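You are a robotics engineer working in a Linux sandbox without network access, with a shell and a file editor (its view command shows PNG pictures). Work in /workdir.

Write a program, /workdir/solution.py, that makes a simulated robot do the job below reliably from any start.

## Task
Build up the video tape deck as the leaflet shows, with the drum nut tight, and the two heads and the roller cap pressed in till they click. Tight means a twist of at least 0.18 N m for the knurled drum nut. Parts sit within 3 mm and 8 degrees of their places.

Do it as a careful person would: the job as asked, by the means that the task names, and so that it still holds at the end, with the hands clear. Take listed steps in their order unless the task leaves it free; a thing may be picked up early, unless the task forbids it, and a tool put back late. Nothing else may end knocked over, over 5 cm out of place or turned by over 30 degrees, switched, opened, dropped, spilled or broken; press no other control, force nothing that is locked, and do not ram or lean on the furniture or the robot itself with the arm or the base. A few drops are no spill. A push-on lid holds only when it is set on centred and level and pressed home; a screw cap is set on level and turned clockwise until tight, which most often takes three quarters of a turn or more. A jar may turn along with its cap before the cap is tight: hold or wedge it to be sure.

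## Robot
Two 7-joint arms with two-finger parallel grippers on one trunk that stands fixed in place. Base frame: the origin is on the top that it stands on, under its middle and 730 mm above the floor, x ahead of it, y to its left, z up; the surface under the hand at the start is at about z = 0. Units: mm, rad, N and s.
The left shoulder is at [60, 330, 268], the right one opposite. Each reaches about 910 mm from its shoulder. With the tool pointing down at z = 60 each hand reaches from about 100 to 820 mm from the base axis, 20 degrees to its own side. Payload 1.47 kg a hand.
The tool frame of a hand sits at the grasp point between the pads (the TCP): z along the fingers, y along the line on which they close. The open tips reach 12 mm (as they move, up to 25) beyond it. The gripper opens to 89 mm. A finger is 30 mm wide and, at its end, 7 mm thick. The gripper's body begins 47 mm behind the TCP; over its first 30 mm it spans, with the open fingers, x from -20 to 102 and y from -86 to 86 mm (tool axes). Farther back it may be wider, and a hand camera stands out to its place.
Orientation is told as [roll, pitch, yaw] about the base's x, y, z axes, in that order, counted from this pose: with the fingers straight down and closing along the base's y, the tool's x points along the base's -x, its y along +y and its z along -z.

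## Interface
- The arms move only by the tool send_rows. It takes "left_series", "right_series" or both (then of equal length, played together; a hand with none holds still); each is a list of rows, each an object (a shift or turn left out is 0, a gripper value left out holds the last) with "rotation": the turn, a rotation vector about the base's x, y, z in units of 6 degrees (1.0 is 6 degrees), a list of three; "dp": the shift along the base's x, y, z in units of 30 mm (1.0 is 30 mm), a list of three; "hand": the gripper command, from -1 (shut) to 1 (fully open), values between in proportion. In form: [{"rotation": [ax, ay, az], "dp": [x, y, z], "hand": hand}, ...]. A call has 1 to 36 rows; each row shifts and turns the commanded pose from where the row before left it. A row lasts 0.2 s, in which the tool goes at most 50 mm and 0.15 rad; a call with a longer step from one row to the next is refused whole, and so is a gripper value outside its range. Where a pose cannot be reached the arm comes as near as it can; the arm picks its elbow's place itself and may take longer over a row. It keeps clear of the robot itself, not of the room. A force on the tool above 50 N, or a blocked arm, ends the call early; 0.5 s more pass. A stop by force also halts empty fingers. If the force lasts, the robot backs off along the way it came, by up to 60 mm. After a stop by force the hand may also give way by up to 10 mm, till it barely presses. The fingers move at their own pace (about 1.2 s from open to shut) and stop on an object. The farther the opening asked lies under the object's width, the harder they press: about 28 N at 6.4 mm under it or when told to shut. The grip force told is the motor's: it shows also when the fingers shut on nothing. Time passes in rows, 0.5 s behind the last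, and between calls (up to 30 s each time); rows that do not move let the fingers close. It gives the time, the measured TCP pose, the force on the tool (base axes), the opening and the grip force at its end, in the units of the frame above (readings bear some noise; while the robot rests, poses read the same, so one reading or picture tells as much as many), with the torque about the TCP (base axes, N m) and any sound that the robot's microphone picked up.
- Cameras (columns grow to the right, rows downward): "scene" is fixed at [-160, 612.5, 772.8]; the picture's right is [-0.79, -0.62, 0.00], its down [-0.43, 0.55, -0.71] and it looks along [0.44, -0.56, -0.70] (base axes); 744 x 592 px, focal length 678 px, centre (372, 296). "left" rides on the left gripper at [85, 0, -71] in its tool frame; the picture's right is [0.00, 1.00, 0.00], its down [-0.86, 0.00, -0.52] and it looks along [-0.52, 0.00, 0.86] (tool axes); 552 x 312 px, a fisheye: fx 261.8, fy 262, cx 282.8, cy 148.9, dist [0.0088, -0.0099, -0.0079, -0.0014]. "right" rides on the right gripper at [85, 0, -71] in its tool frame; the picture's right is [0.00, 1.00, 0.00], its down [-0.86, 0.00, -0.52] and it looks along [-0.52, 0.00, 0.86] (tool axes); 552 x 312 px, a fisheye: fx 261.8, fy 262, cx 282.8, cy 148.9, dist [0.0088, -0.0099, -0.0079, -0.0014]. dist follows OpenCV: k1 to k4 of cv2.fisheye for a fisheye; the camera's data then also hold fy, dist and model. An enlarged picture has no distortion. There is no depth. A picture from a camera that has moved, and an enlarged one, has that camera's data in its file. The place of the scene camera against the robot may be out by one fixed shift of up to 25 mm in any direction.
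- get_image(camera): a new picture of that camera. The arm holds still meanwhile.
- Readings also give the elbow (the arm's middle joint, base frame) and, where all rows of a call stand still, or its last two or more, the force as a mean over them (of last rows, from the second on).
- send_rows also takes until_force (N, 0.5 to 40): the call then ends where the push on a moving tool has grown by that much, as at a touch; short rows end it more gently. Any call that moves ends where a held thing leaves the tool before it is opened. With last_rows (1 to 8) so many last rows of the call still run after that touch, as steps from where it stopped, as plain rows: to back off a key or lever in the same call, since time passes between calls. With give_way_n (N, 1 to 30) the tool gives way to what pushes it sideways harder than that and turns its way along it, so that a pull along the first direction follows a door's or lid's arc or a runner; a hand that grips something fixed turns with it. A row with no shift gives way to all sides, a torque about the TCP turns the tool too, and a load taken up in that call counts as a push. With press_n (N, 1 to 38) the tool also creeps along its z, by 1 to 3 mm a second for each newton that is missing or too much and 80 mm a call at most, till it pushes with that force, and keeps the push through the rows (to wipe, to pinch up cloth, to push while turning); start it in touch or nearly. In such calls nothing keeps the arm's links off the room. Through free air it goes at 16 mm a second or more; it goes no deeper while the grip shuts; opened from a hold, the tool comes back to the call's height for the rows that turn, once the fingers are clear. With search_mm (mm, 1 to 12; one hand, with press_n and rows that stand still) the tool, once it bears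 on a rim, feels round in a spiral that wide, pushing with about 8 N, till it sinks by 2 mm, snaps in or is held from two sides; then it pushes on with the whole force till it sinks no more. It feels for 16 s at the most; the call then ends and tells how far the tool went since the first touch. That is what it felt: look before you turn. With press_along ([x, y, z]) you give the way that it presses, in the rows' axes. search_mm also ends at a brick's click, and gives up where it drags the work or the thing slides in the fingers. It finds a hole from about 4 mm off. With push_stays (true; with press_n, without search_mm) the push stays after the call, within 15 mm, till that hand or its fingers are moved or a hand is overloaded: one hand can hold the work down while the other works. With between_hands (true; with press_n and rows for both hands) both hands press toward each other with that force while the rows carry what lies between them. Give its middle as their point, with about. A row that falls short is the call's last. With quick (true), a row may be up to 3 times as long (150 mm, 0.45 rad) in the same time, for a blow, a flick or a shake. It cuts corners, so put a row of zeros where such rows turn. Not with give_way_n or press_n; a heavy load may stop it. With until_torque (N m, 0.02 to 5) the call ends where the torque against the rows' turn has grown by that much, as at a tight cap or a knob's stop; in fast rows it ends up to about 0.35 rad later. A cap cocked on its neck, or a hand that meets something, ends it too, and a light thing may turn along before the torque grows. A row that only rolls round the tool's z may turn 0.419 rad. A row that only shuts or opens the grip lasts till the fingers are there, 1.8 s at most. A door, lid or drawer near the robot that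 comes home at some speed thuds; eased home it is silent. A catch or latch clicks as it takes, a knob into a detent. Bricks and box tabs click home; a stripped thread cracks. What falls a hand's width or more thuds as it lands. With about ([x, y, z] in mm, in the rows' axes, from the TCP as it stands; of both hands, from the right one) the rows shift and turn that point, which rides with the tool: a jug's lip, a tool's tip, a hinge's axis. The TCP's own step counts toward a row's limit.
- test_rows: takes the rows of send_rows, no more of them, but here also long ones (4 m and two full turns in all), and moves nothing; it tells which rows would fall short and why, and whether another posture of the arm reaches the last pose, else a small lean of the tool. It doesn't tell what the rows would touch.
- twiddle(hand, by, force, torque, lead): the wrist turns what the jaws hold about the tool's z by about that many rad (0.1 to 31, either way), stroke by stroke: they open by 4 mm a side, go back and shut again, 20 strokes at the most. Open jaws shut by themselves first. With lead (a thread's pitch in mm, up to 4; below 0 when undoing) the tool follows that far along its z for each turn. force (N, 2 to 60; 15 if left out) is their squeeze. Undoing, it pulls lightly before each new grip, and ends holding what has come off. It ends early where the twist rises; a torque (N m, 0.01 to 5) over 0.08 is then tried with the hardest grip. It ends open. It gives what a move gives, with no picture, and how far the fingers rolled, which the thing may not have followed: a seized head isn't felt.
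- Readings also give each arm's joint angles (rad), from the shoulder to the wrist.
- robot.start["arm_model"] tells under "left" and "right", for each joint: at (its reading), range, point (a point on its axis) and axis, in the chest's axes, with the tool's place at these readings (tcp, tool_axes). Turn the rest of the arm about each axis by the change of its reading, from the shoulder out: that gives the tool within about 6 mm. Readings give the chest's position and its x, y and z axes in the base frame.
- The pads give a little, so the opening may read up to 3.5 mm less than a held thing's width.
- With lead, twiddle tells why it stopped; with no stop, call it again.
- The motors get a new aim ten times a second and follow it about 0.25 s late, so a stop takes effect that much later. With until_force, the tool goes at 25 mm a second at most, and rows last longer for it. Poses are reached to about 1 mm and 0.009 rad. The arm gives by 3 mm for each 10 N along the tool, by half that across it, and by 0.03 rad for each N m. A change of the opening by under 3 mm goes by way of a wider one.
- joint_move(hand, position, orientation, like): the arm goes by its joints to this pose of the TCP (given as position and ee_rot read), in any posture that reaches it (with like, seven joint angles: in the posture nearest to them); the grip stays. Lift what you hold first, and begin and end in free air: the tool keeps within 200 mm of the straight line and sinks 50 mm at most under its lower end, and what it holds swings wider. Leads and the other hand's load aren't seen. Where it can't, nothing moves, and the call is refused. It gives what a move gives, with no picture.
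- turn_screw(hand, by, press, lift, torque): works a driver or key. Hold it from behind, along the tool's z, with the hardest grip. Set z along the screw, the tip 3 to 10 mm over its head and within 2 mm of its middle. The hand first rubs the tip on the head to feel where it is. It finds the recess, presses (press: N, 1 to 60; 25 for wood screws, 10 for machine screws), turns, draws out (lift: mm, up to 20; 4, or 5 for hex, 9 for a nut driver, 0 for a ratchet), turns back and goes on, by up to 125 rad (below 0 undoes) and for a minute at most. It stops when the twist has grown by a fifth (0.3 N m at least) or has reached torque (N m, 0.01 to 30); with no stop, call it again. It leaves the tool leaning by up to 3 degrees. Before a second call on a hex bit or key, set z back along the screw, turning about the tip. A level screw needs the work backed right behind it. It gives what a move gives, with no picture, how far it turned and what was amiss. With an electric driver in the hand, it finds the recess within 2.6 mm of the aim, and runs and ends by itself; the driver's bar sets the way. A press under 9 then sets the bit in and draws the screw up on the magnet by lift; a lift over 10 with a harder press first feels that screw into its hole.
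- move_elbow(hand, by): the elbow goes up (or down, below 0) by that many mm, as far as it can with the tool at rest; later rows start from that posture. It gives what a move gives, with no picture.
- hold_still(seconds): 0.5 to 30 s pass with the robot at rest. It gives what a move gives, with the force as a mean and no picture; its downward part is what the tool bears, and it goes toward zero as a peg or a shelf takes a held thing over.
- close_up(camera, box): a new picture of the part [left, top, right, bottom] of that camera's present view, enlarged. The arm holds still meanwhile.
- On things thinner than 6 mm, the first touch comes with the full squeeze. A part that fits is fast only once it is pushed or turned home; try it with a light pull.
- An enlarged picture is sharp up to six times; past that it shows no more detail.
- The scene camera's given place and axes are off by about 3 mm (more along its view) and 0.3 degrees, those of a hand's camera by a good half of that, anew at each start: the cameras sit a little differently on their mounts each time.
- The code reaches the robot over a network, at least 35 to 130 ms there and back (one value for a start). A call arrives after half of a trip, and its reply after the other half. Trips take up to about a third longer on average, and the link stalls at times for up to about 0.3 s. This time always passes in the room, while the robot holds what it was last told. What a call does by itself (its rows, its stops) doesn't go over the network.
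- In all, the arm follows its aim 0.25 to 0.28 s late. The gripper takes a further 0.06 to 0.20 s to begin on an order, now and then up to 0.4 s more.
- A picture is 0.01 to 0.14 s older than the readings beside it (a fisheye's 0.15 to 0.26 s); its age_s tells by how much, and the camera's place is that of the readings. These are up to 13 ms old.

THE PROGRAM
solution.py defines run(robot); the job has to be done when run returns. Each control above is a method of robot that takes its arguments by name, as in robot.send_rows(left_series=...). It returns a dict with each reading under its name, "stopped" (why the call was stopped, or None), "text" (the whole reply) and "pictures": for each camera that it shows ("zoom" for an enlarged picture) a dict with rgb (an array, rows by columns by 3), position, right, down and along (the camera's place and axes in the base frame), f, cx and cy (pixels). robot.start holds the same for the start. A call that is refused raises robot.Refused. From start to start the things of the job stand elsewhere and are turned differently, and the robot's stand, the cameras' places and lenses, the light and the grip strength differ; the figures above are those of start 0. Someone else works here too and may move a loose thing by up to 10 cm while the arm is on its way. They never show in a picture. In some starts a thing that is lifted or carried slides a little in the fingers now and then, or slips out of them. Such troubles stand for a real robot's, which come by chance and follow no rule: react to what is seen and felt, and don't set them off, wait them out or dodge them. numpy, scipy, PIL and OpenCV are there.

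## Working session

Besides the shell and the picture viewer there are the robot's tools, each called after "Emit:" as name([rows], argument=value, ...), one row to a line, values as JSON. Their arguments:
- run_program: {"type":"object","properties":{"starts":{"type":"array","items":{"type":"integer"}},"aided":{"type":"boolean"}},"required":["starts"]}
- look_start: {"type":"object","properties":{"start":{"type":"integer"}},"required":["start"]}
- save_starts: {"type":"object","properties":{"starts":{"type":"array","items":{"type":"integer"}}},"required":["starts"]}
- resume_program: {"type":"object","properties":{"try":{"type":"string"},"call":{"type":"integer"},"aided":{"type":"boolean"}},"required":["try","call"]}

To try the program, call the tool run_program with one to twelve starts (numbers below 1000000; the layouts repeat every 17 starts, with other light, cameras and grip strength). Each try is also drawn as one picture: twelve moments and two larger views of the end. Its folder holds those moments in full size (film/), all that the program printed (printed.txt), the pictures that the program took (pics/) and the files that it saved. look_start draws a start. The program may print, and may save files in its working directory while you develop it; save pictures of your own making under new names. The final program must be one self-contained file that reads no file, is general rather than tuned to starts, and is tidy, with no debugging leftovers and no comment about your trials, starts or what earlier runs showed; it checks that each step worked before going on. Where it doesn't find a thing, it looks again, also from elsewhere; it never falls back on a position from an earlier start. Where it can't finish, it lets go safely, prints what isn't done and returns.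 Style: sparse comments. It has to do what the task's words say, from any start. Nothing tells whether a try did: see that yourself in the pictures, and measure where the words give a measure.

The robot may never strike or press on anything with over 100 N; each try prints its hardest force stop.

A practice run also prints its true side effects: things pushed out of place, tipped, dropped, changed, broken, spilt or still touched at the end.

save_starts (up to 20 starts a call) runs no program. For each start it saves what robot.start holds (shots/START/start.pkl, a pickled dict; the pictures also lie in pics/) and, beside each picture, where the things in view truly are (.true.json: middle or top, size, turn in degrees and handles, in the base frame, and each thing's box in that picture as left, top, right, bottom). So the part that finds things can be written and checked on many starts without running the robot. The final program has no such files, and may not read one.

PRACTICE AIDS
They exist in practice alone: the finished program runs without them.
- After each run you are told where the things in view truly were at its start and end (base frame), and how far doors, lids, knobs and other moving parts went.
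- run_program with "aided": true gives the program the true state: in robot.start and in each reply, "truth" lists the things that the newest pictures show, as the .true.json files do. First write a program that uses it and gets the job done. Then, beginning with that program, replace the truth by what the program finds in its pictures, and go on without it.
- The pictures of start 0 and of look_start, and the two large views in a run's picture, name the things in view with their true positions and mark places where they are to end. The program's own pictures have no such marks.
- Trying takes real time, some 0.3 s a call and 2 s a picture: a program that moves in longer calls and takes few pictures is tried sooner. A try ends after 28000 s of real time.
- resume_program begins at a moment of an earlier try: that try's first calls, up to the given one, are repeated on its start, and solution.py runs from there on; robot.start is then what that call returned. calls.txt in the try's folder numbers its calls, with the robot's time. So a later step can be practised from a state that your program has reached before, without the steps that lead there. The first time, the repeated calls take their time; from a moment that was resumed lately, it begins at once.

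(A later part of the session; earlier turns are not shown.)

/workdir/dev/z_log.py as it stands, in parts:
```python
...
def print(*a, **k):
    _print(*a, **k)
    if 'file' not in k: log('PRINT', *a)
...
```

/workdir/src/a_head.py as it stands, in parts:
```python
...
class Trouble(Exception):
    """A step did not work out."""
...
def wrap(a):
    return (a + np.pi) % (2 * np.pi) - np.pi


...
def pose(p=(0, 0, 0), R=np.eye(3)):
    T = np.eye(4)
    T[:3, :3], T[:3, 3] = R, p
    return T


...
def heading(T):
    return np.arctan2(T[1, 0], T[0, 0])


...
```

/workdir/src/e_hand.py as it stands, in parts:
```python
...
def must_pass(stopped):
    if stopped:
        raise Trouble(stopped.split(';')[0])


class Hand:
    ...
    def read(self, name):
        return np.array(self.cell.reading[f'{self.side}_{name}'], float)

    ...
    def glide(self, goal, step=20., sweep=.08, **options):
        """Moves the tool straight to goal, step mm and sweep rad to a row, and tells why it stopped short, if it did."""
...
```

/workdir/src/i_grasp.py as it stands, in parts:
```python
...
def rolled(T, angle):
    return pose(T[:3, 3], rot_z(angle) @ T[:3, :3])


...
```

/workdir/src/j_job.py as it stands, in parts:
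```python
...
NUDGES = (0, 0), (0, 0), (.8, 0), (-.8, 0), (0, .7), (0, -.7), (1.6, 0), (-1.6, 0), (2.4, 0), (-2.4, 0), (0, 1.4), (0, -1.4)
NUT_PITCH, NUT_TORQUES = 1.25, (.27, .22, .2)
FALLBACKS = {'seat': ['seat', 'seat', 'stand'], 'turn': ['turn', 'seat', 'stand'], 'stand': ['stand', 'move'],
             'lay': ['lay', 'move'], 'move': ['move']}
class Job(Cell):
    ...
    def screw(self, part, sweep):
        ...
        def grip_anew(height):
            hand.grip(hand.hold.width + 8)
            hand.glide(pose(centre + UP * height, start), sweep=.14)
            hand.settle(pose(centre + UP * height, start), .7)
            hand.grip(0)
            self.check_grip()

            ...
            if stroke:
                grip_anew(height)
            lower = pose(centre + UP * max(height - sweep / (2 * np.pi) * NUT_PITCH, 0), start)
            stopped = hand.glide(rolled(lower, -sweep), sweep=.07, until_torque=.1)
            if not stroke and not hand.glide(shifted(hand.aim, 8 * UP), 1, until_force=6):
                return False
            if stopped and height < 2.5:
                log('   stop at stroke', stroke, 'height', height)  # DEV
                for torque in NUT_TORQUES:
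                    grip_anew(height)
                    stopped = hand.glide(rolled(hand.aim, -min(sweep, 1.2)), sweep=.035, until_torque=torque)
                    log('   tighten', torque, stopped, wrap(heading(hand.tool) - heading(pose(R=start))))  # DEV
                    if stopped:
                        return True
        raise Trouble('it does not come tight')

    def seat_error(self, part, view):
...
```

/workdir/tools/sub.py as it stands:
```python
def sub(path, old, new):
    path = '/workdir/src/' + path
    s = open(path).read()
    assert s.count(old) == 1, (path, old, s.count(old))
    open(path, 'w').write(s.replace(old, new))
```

Emit:
resume_program(try="runs/033_start213", call=372, aided=true)

```text
start 213: the program ran to its end; ended at 979 s after 225 calls; force stops 0; side effects: deck nut is still touched; picture: runs/036_start213/film.png
truly, at the start (base frame, mm): video tape deck middle [335.0, -8.0, 42.0], turned -12.0 degrees; large white gear middle [512.0, -245.0, 17.0], turned 84.0 degrees; small blue gear middle [496.0, -321.0, 19.0], turned -145.0 degrees; grey reel table middle [420.0, -182.0, 21.0], turned 102.0 degrees; black reel table middle [431.0, -282.0, 22.0], turned -169.0 degrees; orange clutch wheel middle [214.0, -272.0, 19.0], turned 105.0 degrees; dull lower drum middle [214.0, 234.0, 18.0], turned -149.0 degrees; green-topped head drum middle [557.0, 306.0, 8.0], turned 85.0 degrees; white guide roller middle [266.0, 341.0, 22.0], turned 155.0 degrees; white guide roller middle [416.0, 321.0, 22.0], turned -81.0 degrees; rubber pinch roller middle [338.0, -167.0, 11.0], turned 115.0 degrees; knurled drum nut middle [326.0, 224.0, 16.0], turned -84.0 degrees; red erase head middle [212.0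, 387.0, 24.0], turned 25.0 degrees; silver sound head middle [431.0, 234.0, 24.0], turned 87.0 degrees; yellow roller cap middle [237.0, -446.0, 6.0], turned -28.0 degrees; tape deck leaflet middle [655.0, 0.0, 133.0], turned -90.0 degrees
truly, at the end (base frame, mm): video tape deck middle [335.0, -7.0, 42.0], turned -12.0 degrees; large white gear middle [512.0, -245.0, 17.0], turned 84.0 degrees; small blue gear middle [496.0, -321.0, 19.0], turned -145.0 degrees; grey reel table middle [420.0, -182.0, 21.0], turned 102.0 degrees; black reel table middle [431.0, -282.0, 22.0], turned -169.0 degrees; orange clutch wheel middle [214.0, -272.0, 19.0], turned 105.0 degrees; dull lower drum middle [324.0, 44.0, 49.0], turned -117.0 degrees; green-topped head drum middle [324.0, 44.0, 66.0], turned -17.0 degrees; white guide roller middle [266.0, 341.0, 22.0], turned 155.0 degrees; white guide roller middle [416.0, 321.0, 22.0], turned -81.0 degrees; rubber pinch roller middle [338.0, -167.0, 11.0], turned 115.0 degrees; knurled drum nut middle [324.0, 44.0, 81.0], turned 13.0 degrees; red erase head middle [243.0, 76.0, 49.0], turned -13.0 degrees; silver sound head middle [400.0, 54.0, 49.0], turned -12.0 degrees; yellow roller cap middle [237.0, -446.0, 6.0], turned -28.0 degrees; drum and head board middle [352.0, 327.0, 5.0], turned -93.0 degrees
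[{'name': 'knurled drum nut', 'centre': [324.0, 44.0, 81.0], 'size': [27.0, 26.0, 14.0], 'yaw': 22.0, 'tilt': 0, 'foot_top_z': [74.0, 88.0]}]
-0.034: 0.06 | 0.054+-0.012 w27.0 nut 20.0 z 81.0
-0.075: 0.05 | 0.044+-0.014 w27.0 nut 18.0 z 81.0
-0.114: 0.09 | 0.058+-0.015 w27.0 nut 16.0 z 81.0
-0.152: 0.06 | 0.046+-0.039 w27.0 nut 14.0 z 81.0
-0.194: 0.16 | 0.052+-0.017 w27.0 nut 11.0 z 81.0
-0.233: 0.13 | 0.048+-0.027 w27.0 nut 9.0 z 81.0
-0.271: 0.14 | 0.070+-0.026 w27.0 nut 7.0 z 81.0
-0.313: 0.11 | 0.018+-0.037 w27.0 nut 7.0 z 81.0
-0.350: 0.11 | 0.030+-0.046 w27.0 nut 7.0 z 81.0
-0.391: 0.12 | -0.010+-0.052 w27.0 nut 7.0 z 81.0
-0.435: 0.08 | -0.016+-0.008 w27.0 nut 7.0 z 81.0
-0.472: 0.04 | -0.040+-0.049 w26.4 nut 7.0 z 81.0
-0.512: 0.01 | -0.030+-0.029 w26.4 nut 7.0 z 81.0
-0.556: 0.01 | -0.004+-0.048 w26.0 nut 7.0 z 81.0
-0.591: 0.14 | 0.068+-0.029 w25.6 nut 7.0 z 81.0
-0.631: 0.18 | 0.056+-0.023 w25.6 nut 6.0 z 81.0
-0.667: 0.24 | 0.068+-0.057 w25.6 nut 4.0 z 81.0
-0.711: 0.09 | 0.090+-0.038 w25.6 nut 2.0 z 81.0
-0.746: 0.30 | 0.192+-0.019 w26.0 nut 0.0 z 81.0
-0.790: 0.27 | 0.090+-0.075 w26.0 nut -2.0 z 81.0
-0.824: 0.38 | 0.138+-0.060 w26.0 nut -3.0 z 81.0
-0.867: 0.32 | 0.150+-0.110 w26.0 nut -5.0 z 81.0
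-0.844: -0.08 | 0.092+-0.108 w26.0 nut -5.0 z 81.0
-0.805: -0.15 | -0.036+-0.010 w25.6 nut -4.0 z 81.0
-0.765: -0.25 | -0.114+-0.020 w26.3 nut -3.0 z 81.0
-0.725: -0.19 | -0.076+-0.064 w26.3 nut -1.0 z 81.0
-0.683: -0.25 | -0.086+-0.022 w26.3 nut 1.0 z 81.0
-0.641: -0.18 | -0.066+-0.037 w26.3 nut 4.0 z 81.0
-0.605: -0.06 | -0.050+-0.027 w26.3 nut 6.0 z 81.0
-0.563: -0.13 | -0.038+-0.042 w25.9 nut 8.0 z 81.0
-0.523: -0.11 | -0.048+-0.048 w25.9 nut 11.0 z 81.0
-0.479: -0.01 | -0.008+-0.042 w25.9 nut 13.0 z 81.0
```

```bash
cd /workdir; for f in runs/03[23]*/log.txt runs/023*/log.txt; do echo -n "$f "; grep -B1 "tighten" $f | grep -o "#[0-9]* \|M\[[^]]*\]\| w[0-9.]* g[0-9]*\|tighten [0-9.]*\| -[0-9.]*$" | tr '\n' ' '; echo; done; cat > dev/y_twist.py <<'E'
import numpy as np
def run(robot):
    h = 'left' if robot.start['left_finger_force'] > 5 else 'right'
    y0 = robot.start[h + '_ee_rot'][2]
    def nut():
        r = robot.get_image(camera=h)
        return [(t['name'][-4:], t['yaw']) for t in r['truth'] if 'nut' in t['name'] or t['name'] == 'video tape deck']
    def send(rows, **k):
        return robot.send_rows(**{h + '_series': rows}, **k)
    def turn(a, n, **k):
        return send([{'rotation': [0, 0, a / n / np.radians(6)]}] * n, **k)
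    def show(r):
        print('%.3f: M %.2f w%.1f g%.0f' % (r[h + '_ee_rot'][2] - y0, r[h + '_ft_torque'][2], r[h + '_width'], r[h + '_finger_force']), nut(), r['stopped'], r.get('heard'))
    def regrip(r):
        send([{'hand': 34 / 44.5 - 1}, {}])
        turn(y0 - r[h + '_ee_rot'][2], 10)
        show(send([{'hand': -1}, {}]))
    print(nut())
    for _ in range(3):
        r = turn(-1.3, 30); show(r)
        regrip(r)
    for t in (.25, .3, .35, .4, .5):
        r = turn(-1.2, 34, until_torque=t); print('until', t); show(r)
        regrip(r)
    r = robot.twiddle(hand=h, by=3, force=60, torque=1.5, lead=1.25); show(r); print(r['text'][-400:])
E
cp dev/y_twist.py solution.py
```

```text
runs/032_start134/log.txt #408  M[0.01, 0.02, -0.12]  w25.7 g28 tighten 0.27  -0.7101807835133771 
runs/032_start135/log.txt #458  M[0.04, 0.0, -0.07]  w27.0 g28 tighten 0.27  -0.33106617339147704 
runs/032_start210/log.txt #443  M[0.05, -0.04, -0.2]  w25.8 g28 tighten 0.27  -0.35319775011911103 
runs/032_start229/log.txt #367  M[-0.06, 0.0, -0.08]  w25.6 g28 tighten 0.27  -0.3655812099816069 
runs/032_start284/log.txt #447  M[0.05, 0.03, -0.21]  w25.5 g21 tighten 0.27  -0.7196095098808617 
runs/032_start296/log.txt #387  M[0.11, 0.01, -0.09]  w25.6 g28 tighten 0.27  -0.45736329232037987 
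runs/033_start205/log.txt #393  M[0.09, 0.01, -0.04]  w25.6 g26 tighten 0.27  -0.7058488975368253 
runs/033_start213/log.txt #373  M[0.0, -0.06, -0.14]  w25.7 g28 tighten 0.27  -0.6525501335619222 
runs/033_start226/log.txt #408  M[-0.14, 0.0, -0.08]  w25.5 g28 tighten 0.27  -0.7355878422509123 
runs/033_start233/log.txt #451  M[0.03, 0.0, -0.05]  w25.7 g28 tighten 0.27  -0.3531805137311683 
runs/023_start130/log.txt #433  M[0.04, -0.02, -0.06]  w25.8 g28 tighten 0.27  -0.3202971608606302 
runs/023_start131/log.txt #406  M[-0.02, 0.04, 0.06]  w26.0 g28 tighten 0.27  -0.3093421810668495 
runs/023_start132/log.txt #373  M[-0.03, 0.08, -0.08]  w25.6 g28 tighten 0.27  -0.699447968710631 
runs/023_start133/log.txt #419  M[0.06, -0.05, -0.07]  w25.5 g25 tighten 0.27  -0.3530012740339252 
runs/023_start134/log.txt #384  M[-0.07, 0.07, -0.13]  w25.7 g28 tighten 0.27  -0.3607531326253408 
runs/023_start135/log.txt #355  M[0.03, -0.08, -0.08]  w26.4 g28 tighten 0.27  -0.29590974696845107 
runs/023_start136/log.txt #483  M[-0.01, -0.03, -0.14]  w25.6 g28 tighten 0.27  -0.3684157579199092 
runs/023_start137/log.txt #389  M[0.08, 0.06, -0.02]  w25.7 g29 tighten 0.27  -0.2421389792173212 
runs/023_start138/log.txt #364  M[0.03, -0.04, -0.15]  w25.8 g28 tighten 0.27  -0.6574415641913656 
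runs/023_start139/log.txt #360  M[0.13, 0.04, -0.16]  w25.7 g21 tighten 0.27  -0.7048622782492426 
```

Emit:
resume_program(try="runs/033_start213", call=372, aided=true)

```text
start 213: the program ran to its end; ended at 863 s after 51 calls; force stops 0; side effects: none; picture: runs/037_start213/film.png
truly, at the start (base frame, mm): video tape deck middle [335.0, -8.0, 42.0], turned -12.0 degrees; large white gear middle [512.0, -245.0, 17.0], turned 84.0 degrees; small blue gear middle [496.0, -321.0, 19.0], turned -145.0 degrees; grey reel table middle [420.0, -182.0, 21.0], turned 102.0 degrees; black reel table middle [431.0, -282.0, 22.0], turned -169.0 degrees; orange clutch wheel middle [214.0, -272.0, 19.0], turned 105.0 degrees; dull lower drum middle [214.0, 234.0, 18.0], turned -149.0 degrees; green-topped head drum middle [557.0, 306.0, 8.0], turned 85.0 degrees; white guide roller middle [266.0, 341.0, 22.0], turned 155.0 degrees; white guide roller middle [416.0, 321.0, 22.0], turned -81.0 degrees; rubber pinch roller middle [338.0, -167.0, 11.0], turned 115.0 degrees; knurled drum nut middle [326.0, 224.0, 16.0], turned -84.0 degrees; red erase head middle [212.0, 387.0, 24.0], turned 25.0 degrees; silver sound head middle [431.0, 234.0, 24.0], turned 87.0 degrees; yellow roller cap middle [237.0, -446.0, 6.0], turned -28.0 degrees; tape deck leaflet middle [655.0, 0.0, 133.0], turned -90.0 degrees
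truly, at the end (base frame, mm): video tape deck middle [335.0, -8.0, 42.0], turned -12.0 degrees; large white gear middle [512.0, -245.0, 17.0], turned 84.0 degrees; small blue gear middle [496.0, -321.0, 19.0], turned -145.0 degrees; grey reel table middle [420.0, -182.0, 21.0], turned 102.0 degrees; black reel table middle [431.0, -282.0, 22.0], turned -169.0 degrees; orange clutch wheel middle [214.0, -272.0, 19.0], turned 105.0 degrees; dull lower drum middle [324.0, 44.0, 49.0], turned -117.0 degrees; green-topped head drum middle [324.0, 44.0, 66.0], turned -18.0 degrees; rubber pinch roller middle [338.0, -167.0, 11.0], turned 115.0 degrees; knurled drum nut middle [324.0, 44.0, 81.0], turned -9.0 degrees; red erase head middle [243.0, 76.0, 49.0], turned -13.0 degrees; silver sound head middle [400.0, 54.0, 49.0], turned -12.0 degrees; yellow roller cap middle [237.0, -446.0, 6.0], turned -28.0 degrees; drum and head board middle [352.0, 327.0, 5.0], turned -93.0 degrees; tape deck leaflet middle [655.0, 0.0, 133.0], turned -90.0 degrees; gear board middle [354.0, -300.0, 5.0], turned -88.0 degrees
[('deck', -12.0), (' nut', 22.0)]
-1.294: M 0.03 w26.5 g28 [('deck', -12.0), (' nut', -4.0)] None None
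-0.004: M 0.08 w26.6 g28 [('deck', -12.0), (' nut', -4.0)] None None
-1.299: M 0.11 w26.3 g28 [('deck', -12.0), (' nut', -5.0)] None None
-0.006: M -0.09 w26.6 g28 [('deck', -12.0), (' nut', -5.0)] None None
-1.299: M 0.12 w26.6 g28 [('deck', -12.0), (' nut', -6.0)] None None
-0.003: M -0.11 w26.9 g28 [('deck', -12.0), (' nut', -6.0)] None None
until 0.25
-0.215: M -0.14 w25.6 g28 [('deck', -12.0), (' nut', -6.0)] stopped in row 8 (left hand): the torque grew by the amount asked; the commanded pose is now the measured one None
0.003: M -0.10 w26.7 g28 [('deck', -12.0), (' nut', -6.0)] None None
until 0.3
-0.224: M -0.13 w25.4 g28 [('deck', -12.0), (' nut', -6.0)] stopped in row 8 (left hand): the torque grew by the amount asked; the commanded pose is now the measured one None
0.005: M -0.05 w27.0 g28 [('deck', -12.0), (' nut', -6.0)] None None
until 0.35
-0.236: M -0.12 w26.2 g28 [('deck', -12.0), (' nut', -6.0)] stopped in row 8 (left hand): the torque grew by the amount asked; the commanded pose is now the measured one None
0.003: M 0.03 w26.8 g28 [('deck', -12.0), (' nut', -6.0)] None None
until 0.4
-0.254: M -0.09 w26.3 g28 [('deck', -12.0), (' nut', -7.0)] stopped in row 8 (left hand): the torque grew by the amount asked; the commanded pose is now the measured one None
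-0.001: M 0.03 w26.7 g28 [('deck', -12.0), (' nut', -7.0)] None None
until 0.5
-1.189: M 0.27 w26.7 g28 [('deck', -12.0), (' nut', -8.0)] None None
-0.008: M -0.12 w27.0 g28 [('deck', -12.0), (' nut', -8.0)] None None
-3.011: M 0.02 w40.8 g0 [('deck', -12.0), (' nut', -9.0)] None None
3, 0.002, 0.784]
right_force: [-0.2, 0.3, 0.0]
right_mean force: [-0.1, -0.09, 0.22]
right_ft_torque: [0.0, 0.0, 0.01]
right_width: 88.9
right_finger_force: 0.1
right_joint angles: [-0.436, -0.564, 0.176, 1.655, 0.101, 2.039, 2.117]
right_elbow: [-35.5, -274.8, 541.4]
chest position: [0.0, -0.1, 268.0]
chest axes: [[1.0, 0.0, 0.0], [0.0, 1.0, 0.0], [0.0, 0.0, 1.0]]
fingers rolled: 3.002
strokes: 2
```

```bash
cd /workdir; grep -n "def rolled" -A4 src/*.py; cat tools/build.sh; python3 - <<'E'
exec(open('tools/sub.py').read())
sub('j_job.py', "NUT_PITCH, NUT_TORQUES = 1.25, (.27, .22, .2)\n", "NUT_PITCH, NUT_TWIST, NUT_LEAST_TWIST = 1.25, .3, .2\n")
sub('j_job.py', """                for torque in NUT_TORQUES:
                    grip_anew(height)
                    stopped = hand.glide(rolled(hand.aim, -min(sweep, 1.2)), sweep=.035, until_torque=torque)
                    log('   tighten', torque, stopped, wrap(heading(hand.tool) - heading(pose(R=start))))  # DEV
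                    if stopped:
                        return True
        raise Trouble('it does not come tight')
""", """                twist = 0
                for _ in range(3):
                    if twist < NUT_TWIST:
                        grip_anew(height)
                        twist = max(twist, self.tighten(min(sweep, 1.4)))
                if twist > NUT_LEAST_TWIST:
                    print(f'{part.name}: tightened with {twist:.2f} N m')
                    return True
        raise Trouble('it does not come tight')

    def tighten(self, sweep, step=.04):
        \"\"\"Turns the nut on and gives the greatest steady twist. It goes step by step, as a torque stop springs back.\"\"\"
        hand, twists, steady = self.hand, [0, 0], 0
        for _ in range(int(sweep / step)):
            must_pass(hand.glide(rolled(hand.aim, -step)))
            twists.append(hand.read('ft_torque')[2])
            steady = max(steady, np.mean(twists[-3:]))
            if steady > NUT_TWIST:
                break
        log('   tighten', '%.2f' % steady, np.array(twists[2:]))  # DEV
        return steady
""")
E
cat > dev/y_twist.py <<'E'
import numpy as np
def run(robot):
    h = 'left' if robot.start['left_finger_force'] > 5 else 'right'
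    y0 = robot.start[h + '_ee_rot'][2]
    def nut():
        r = robot.get_image(camera=h)
        return [(t['name'][-4:], t['yaw']) for t in r['truth'] if 'nut' in t['name'] or t['name'] == 'video tape deck']
    def send(rows, **k):
        return robot.send_rows(**{h + '_series': rows}, **k)
    def turn(a, n, **k):
        return send([{'rotation': [0, 0, a / n / np.radians(6)]}] * n, **k)
    def regrip(r):
        send([{'hand': 34 / 44.5 - 1}, {}])
        turn((y0 - r[h + '_ee_rot'][2]) % (2 * np.pi), 10)
        send([{'hand': -1}, {}])
    print(nut())
    for _ in range(3):
        tw = [0, 0]; best = 0; told = False
        for k in range(35):
            r = turn(-.04, 1); tw.append(r[h + '_ft_torque'][2]); best = max(best, np.mean(tw[-3:]))
            if r.get('heard'): print(r['heard'])
            if best > .3 and not told: told = True; print('  would stop at', k, nut())
        print('%.2f' % best, nut(), ' '.join('%d' % round(100 * t) for t in tw[2:]), 'g', r[h + '_finger_force'])
        regrip(r)
    send([{'hand': 0}, {}])
E
cp dev/y_twist.py solution.py
```

```text
src/i_grasp.py:102:def rolled(T, angle):
src/i_grasp.py-103-    return pose(T[:3, 3], rot_z(angle) @ T[:3, :3])
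src/i_grasp.py-104-
src/i_grasp.py-105-
src/i_grasp.py-106-def twins(part, finely):
#!/bin/bash
# build.sh files... : sources + given dev files -> solution.py; with none, the DEV lines are left out
cd /workdir
if [ $# -gt 0 ]; then cat src/*.py "$@" > solution.py; else cat src/*.py | grep -v '# DEV$' > solution.py; fi
python3 -m py_compile solution.py
```

Emit:
resume_program(try="runs/033_start213", call=372, aided=true)

```text
start 213: the program ran to its end; ended at 871 s after 122 calls; force stops 0; side effects: none; picture: runs/038_start213/film.png
truly, at the start (base frame, mm): video tape deck middle [335.0, -8.0, 42.0], turned -12.0 degrees; large white gear middle [512.0, -245.0, 17.0], turned 84.0 degrees; small blue gear middle [496.0, -321.0, 19.0], turned -145.0 degrees; grey reel table middle [420.0, -182.0, 21.0], turned 102.0 degrees; black reel table middle [431.0, -282.0, 22.0], turned -169.0 degrees; orange clutch wheel middle [214.0, -272.0, 19.0], turned 105.0 degrees; dull lower drum middle [214.0, 234.0, 18.0], turned -149.0 degrees; green-topped head drum middle [557.0, 306.0, 8.0], turned 85.0 degrees; white guide roller middle [266.0, 341.0, 22.0], turned 155.0 degrees; white guide roller middle [416.0, 321.0, 22.0], turned -81.0 degrees; rubber pinch roller middle [338.0, -167.0, 11.0], turned 115.0 degrees; knurled drum nut middle [326.0, 224.0, 16.0], turned -84.0 degrees; red erase head middle [212.0, 387.0, 24.0], turned 25.0 degrees; silver sound head middle [431.0, 234.0, 24.0], turned 87.0 degrees; yellow roller cap middle [237.0, -446.0, 6.0], turned -28.0 degrees; tape deck leaflet middle [655.0, 0.0, 133.0], turned -90.0 degrees
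truly, at the end (base frame, mm): video tape deck middle [335.0, -8.0, 42.0], turned -12.0 degrees; large white gear middle [512.0, -245.0, 17.0], turned 84.0 degrees; small blue gear middle [496.0, -321.0, 19.0], turned -145.0 degrees; grey reel table middle [420.0, -182.0, 21.0], turned 102.0 degrees; black reel table middle [431.0, -282.0, 22.0], turned -169.0 degrees; orange clutch wheel middle [214.0, -272.0, 19.0], turned 105.0 degrees; dull lower drum middle [324.0, 44.0, 49.0], turned -117.0 degrees; green-topped head drum middle [324.0, 44.0, 66.0], turned -19.0 degrees; white guide roller middle [266.0, 341.0, 22.0], turned 155.0 degrees; white guide roller middle [416.0, 321.0, 22.0], turned -81.0 degrees; rubber pinch roller middle [338.0, -167.0, 11.0], turned 115.0 degrees; knurled drum nut middle [324.0, 44.0, 81.0], turned -11.0 degrees; red erase head middle [243.0, 76.0, 49.0], turned -13.0 degrees; silver sound head middle [400.0, 54.0, 49.0], turned -12.0 degrees; yellow roller cap middle [237.0, -446.0, 6.0], turned -28.0 degrees; drum and head board middle [352.0, 327.0, 5.0], turned -93.0 degrees
[('deck', -12.0), (' nut', 22.0)]
  would stop at 20 [('deck', -12.0), (' nut', -3.0)]
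0.34 [('deck', -12.0), (' nut', -5.0)] 10 11 14 14 13 16 17 24 17 11 10 12 11 -3 11 25 30 29 28 29 35 36 32 28 30 32 27 19 19 19 17 13 11 1 8 g 28.1
  would stop at 6 [('deck', -12.0), (' nut', -5.0)]
0.40 [('deck', -12.0), (' nut', -8.0)] 8 0 3 15 33 38 38 32 37 33 23 22 25 19 13 15 14 5 5 6 22 31 42 39 38 27 33 25 22 24 6 16 13 12 11 g 27.7
  would stop at 8 [('deck', -12.0), (' nut', -9.0)]
0.38 [('deck', -12.0), (' nut', -11.0)] 8 13 10 2 0 20 35 35 35 36 38 26 21 25 22 20 16 12 4 -3 -3 16 35 38 42 33 33 30 27 23 24 19 16 13 12 g 28.0
```

Emit:
resume_program(try="runs/033_start205", call=392, aided=true)

```text
start 205: the program ran to its end; ended at 910 s after 120 calls; force stops 0; side effects: none; picture: runs/039_start205/film.png
truly, at the start (base frame, mm): video tape deck middle [371.0, -72.0, 42.0], turned 88.0 degrees; large white gear middle [45.0, -456.0, 10.0], turned 1.0 degrees; small blue gear middle [590.0, -337.0, 10.0], turned -159.0 degrees; grey reel table middle [100.0, -122.0, 13.0], turned -53.0 degrees; black reel table middle [423.0, -303.0, 22.0], turned 120.0 degrees; orange clutch wheel middle [321.0, -420.0, 19.0], turned -46.0 degrees; dull lower drum middle [463.0, 325.0, 18.0], turned -130.0 degrees; green-topped head drum middle [320.0, 133.0, 14.0], turned -134.0 degrees; white guide roller middle [329.0, 226.0, 22.0], turned 107.0 degrees; white guide roller middle [170.0, 82.0, 13.0], turned -47.0 degrees; rubber pinch roller middle [330.0, -489.0, 11.0], turned -40.0 degrees; knurled drum nut middle [168.0, 354.0, 12.0], turned -126.0 degrees; red erase head middle [213.0, 15.0, 15.0], turned 159.0 degrees; silver sound head middle [218.0, 277.0, 24.0], turned -36.0 degrees; yellow roller cap middle [214.0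, -341.0, 15.0], turned -10.0 degrees; thick copper wire spool middle [413.0, 516.0, 345.0], turned 86.0 degrees
truly, at the end (base frame, mm): video tape deck middle [371.0, -72.0, 42.0], turned 88.0 degrees; large white gear middle [45.0, -456.0, 10.0], turned 1.0 degrees; small blue gear middle [590.0, -337.0, 10.0], turned -159.0 degrees; grey reel table middle [100.0, -122.0, 13.0], turned -53.0 degrees; black reel table middle [423.0, -303.0, 22.0], turned 120.0 degrees; orange clutch wheel middle [321.0, -420.0, 19.0], turned -46.0 degrees; dull lower drum middle [323.0, -93.0, 49.0], turned 151.0 degrees; green-topped head drum middle [323.0, -93.0, 66.0], turned 160.0 degrees; white guide roller middle [170.0, 82.0, 13.0], turned -47.0 degrees; rubber pinch roller middle [330.0, -489.0, 11.0], turned -40.0 degrees; knurled drum nut middle [323.0, -93.0, 81.0], turned 153.0 degrees; red erase head middle [306.0, -178.0, 49.0], turned 88.0 degrees; silver sound head middle [299.0, -20.0, 49.0], turned 88.0 degrees; yellow roller cap middle [214.0, -341.0, 15.0], turned -10.0 degrees; gear board middle [318.0, -343.0, 5.0], turned -90.0 degrees; tape deck leaflet middle [605.0, -80.0, 133.0], turned -90.0 degrees
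[('deck', 88.0), (' nut', -179.0)]
0.29 [('deck', 88.0), (' nut', 158.0)] 7 9 8 10 15 14 12 14 8 5 7 4 -1 2 16 20 17 16 27 27 33 24 20 23 20 20 16 16 11 6 3 3 -20 2 19 g 26.3
0.28 [('deck', 88.0), (' nut', 156.0)] 0 -8 8 16 34 26 22 25 22 20 16 14 12 13 9 -2 -2 -5 1 17 27 32 26 22 19 22 18 18 14 12 4 6 -6 -1 -5 g 26.0
  would stop at 7 [('deck', 88.0), (' nut', 155.0)]
0.31 [('deck', 88.0), (' nut', 153.0)] 5 3 -9 7 22 31 36 26 22 25 21 19 15 12 13 5 3 4 -3 7 15 28 32 26 28 21 22 1 18 14 11 5 9 -1 1 g 25.8
```

```bash
cd /workdir; tools/build.sh && cp solution.py out/final_v2.py; diff out/final_v1.py solution.py; grep -n "log(\|DEV\|truth" solution.py; python3 -m pyflakes solution.py 2>/dev/null | head
```

```text
1712c1712
< NUT_PITCH, NUT_TORQUES = 1.25, (.27, .22, .2)
---
> NUT_PITCH, NUT_TWIST, NUT_LEAST_TWIST = 1.25, .3, .2
2026,2030c2026,2033
<                 for torque in NUT_TORQUES:
<                     grip_anew(height)
<                     stopped = hand.glide(rolled(hand.aim, -min(sweep, 1.2)), sweep=.035, until_torque=torque)
<                     if stopped:
<                         return True
---
>                 twist = 0
>                 for _ in range(3):
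>                     if twist < NUT_TWIST:
>                         grip_anew(height)
>                         twist = max(twist, self.tighten(min(sweep, 1.4)))
>                 if twist > NUT_LEAST_TWIST:
>                     print(f'{part.name}: tightened with {twist:.2f} N m')
>                     return True
2031a2035,2045
> 
>     def tighten(self, sweep, step=.04):
>         """Turns the nut on and gives the greatest steady twist. It goes step by step, as a torque stop springs back."""
>         hand, twists, steady = self.hand, [0, 0], 0
>         for _ in range(int(sweep / step)):
>             must_pass(hand.glide(rolled(hand.aim, -step)))
>             twists.append(hand.read('ft_torque')[2])
>             steady = max(steady, np.mean(twists[-3:]))
>             if steady > NUT_TWIST:
>                 break
>         return steady
198:        self.tone = cv2.GaussianBlur(np.log(self.rgb.astype(np.float32) + 25), (0, 0), .9)
240:        r, g, b = cv2.split(np.log((smooth + 8) / np.float32(self.mat + 8)))
985:    warmth = np.log((rgb[:, 0] + 8) / (rgb[:, 2] + 8))
```

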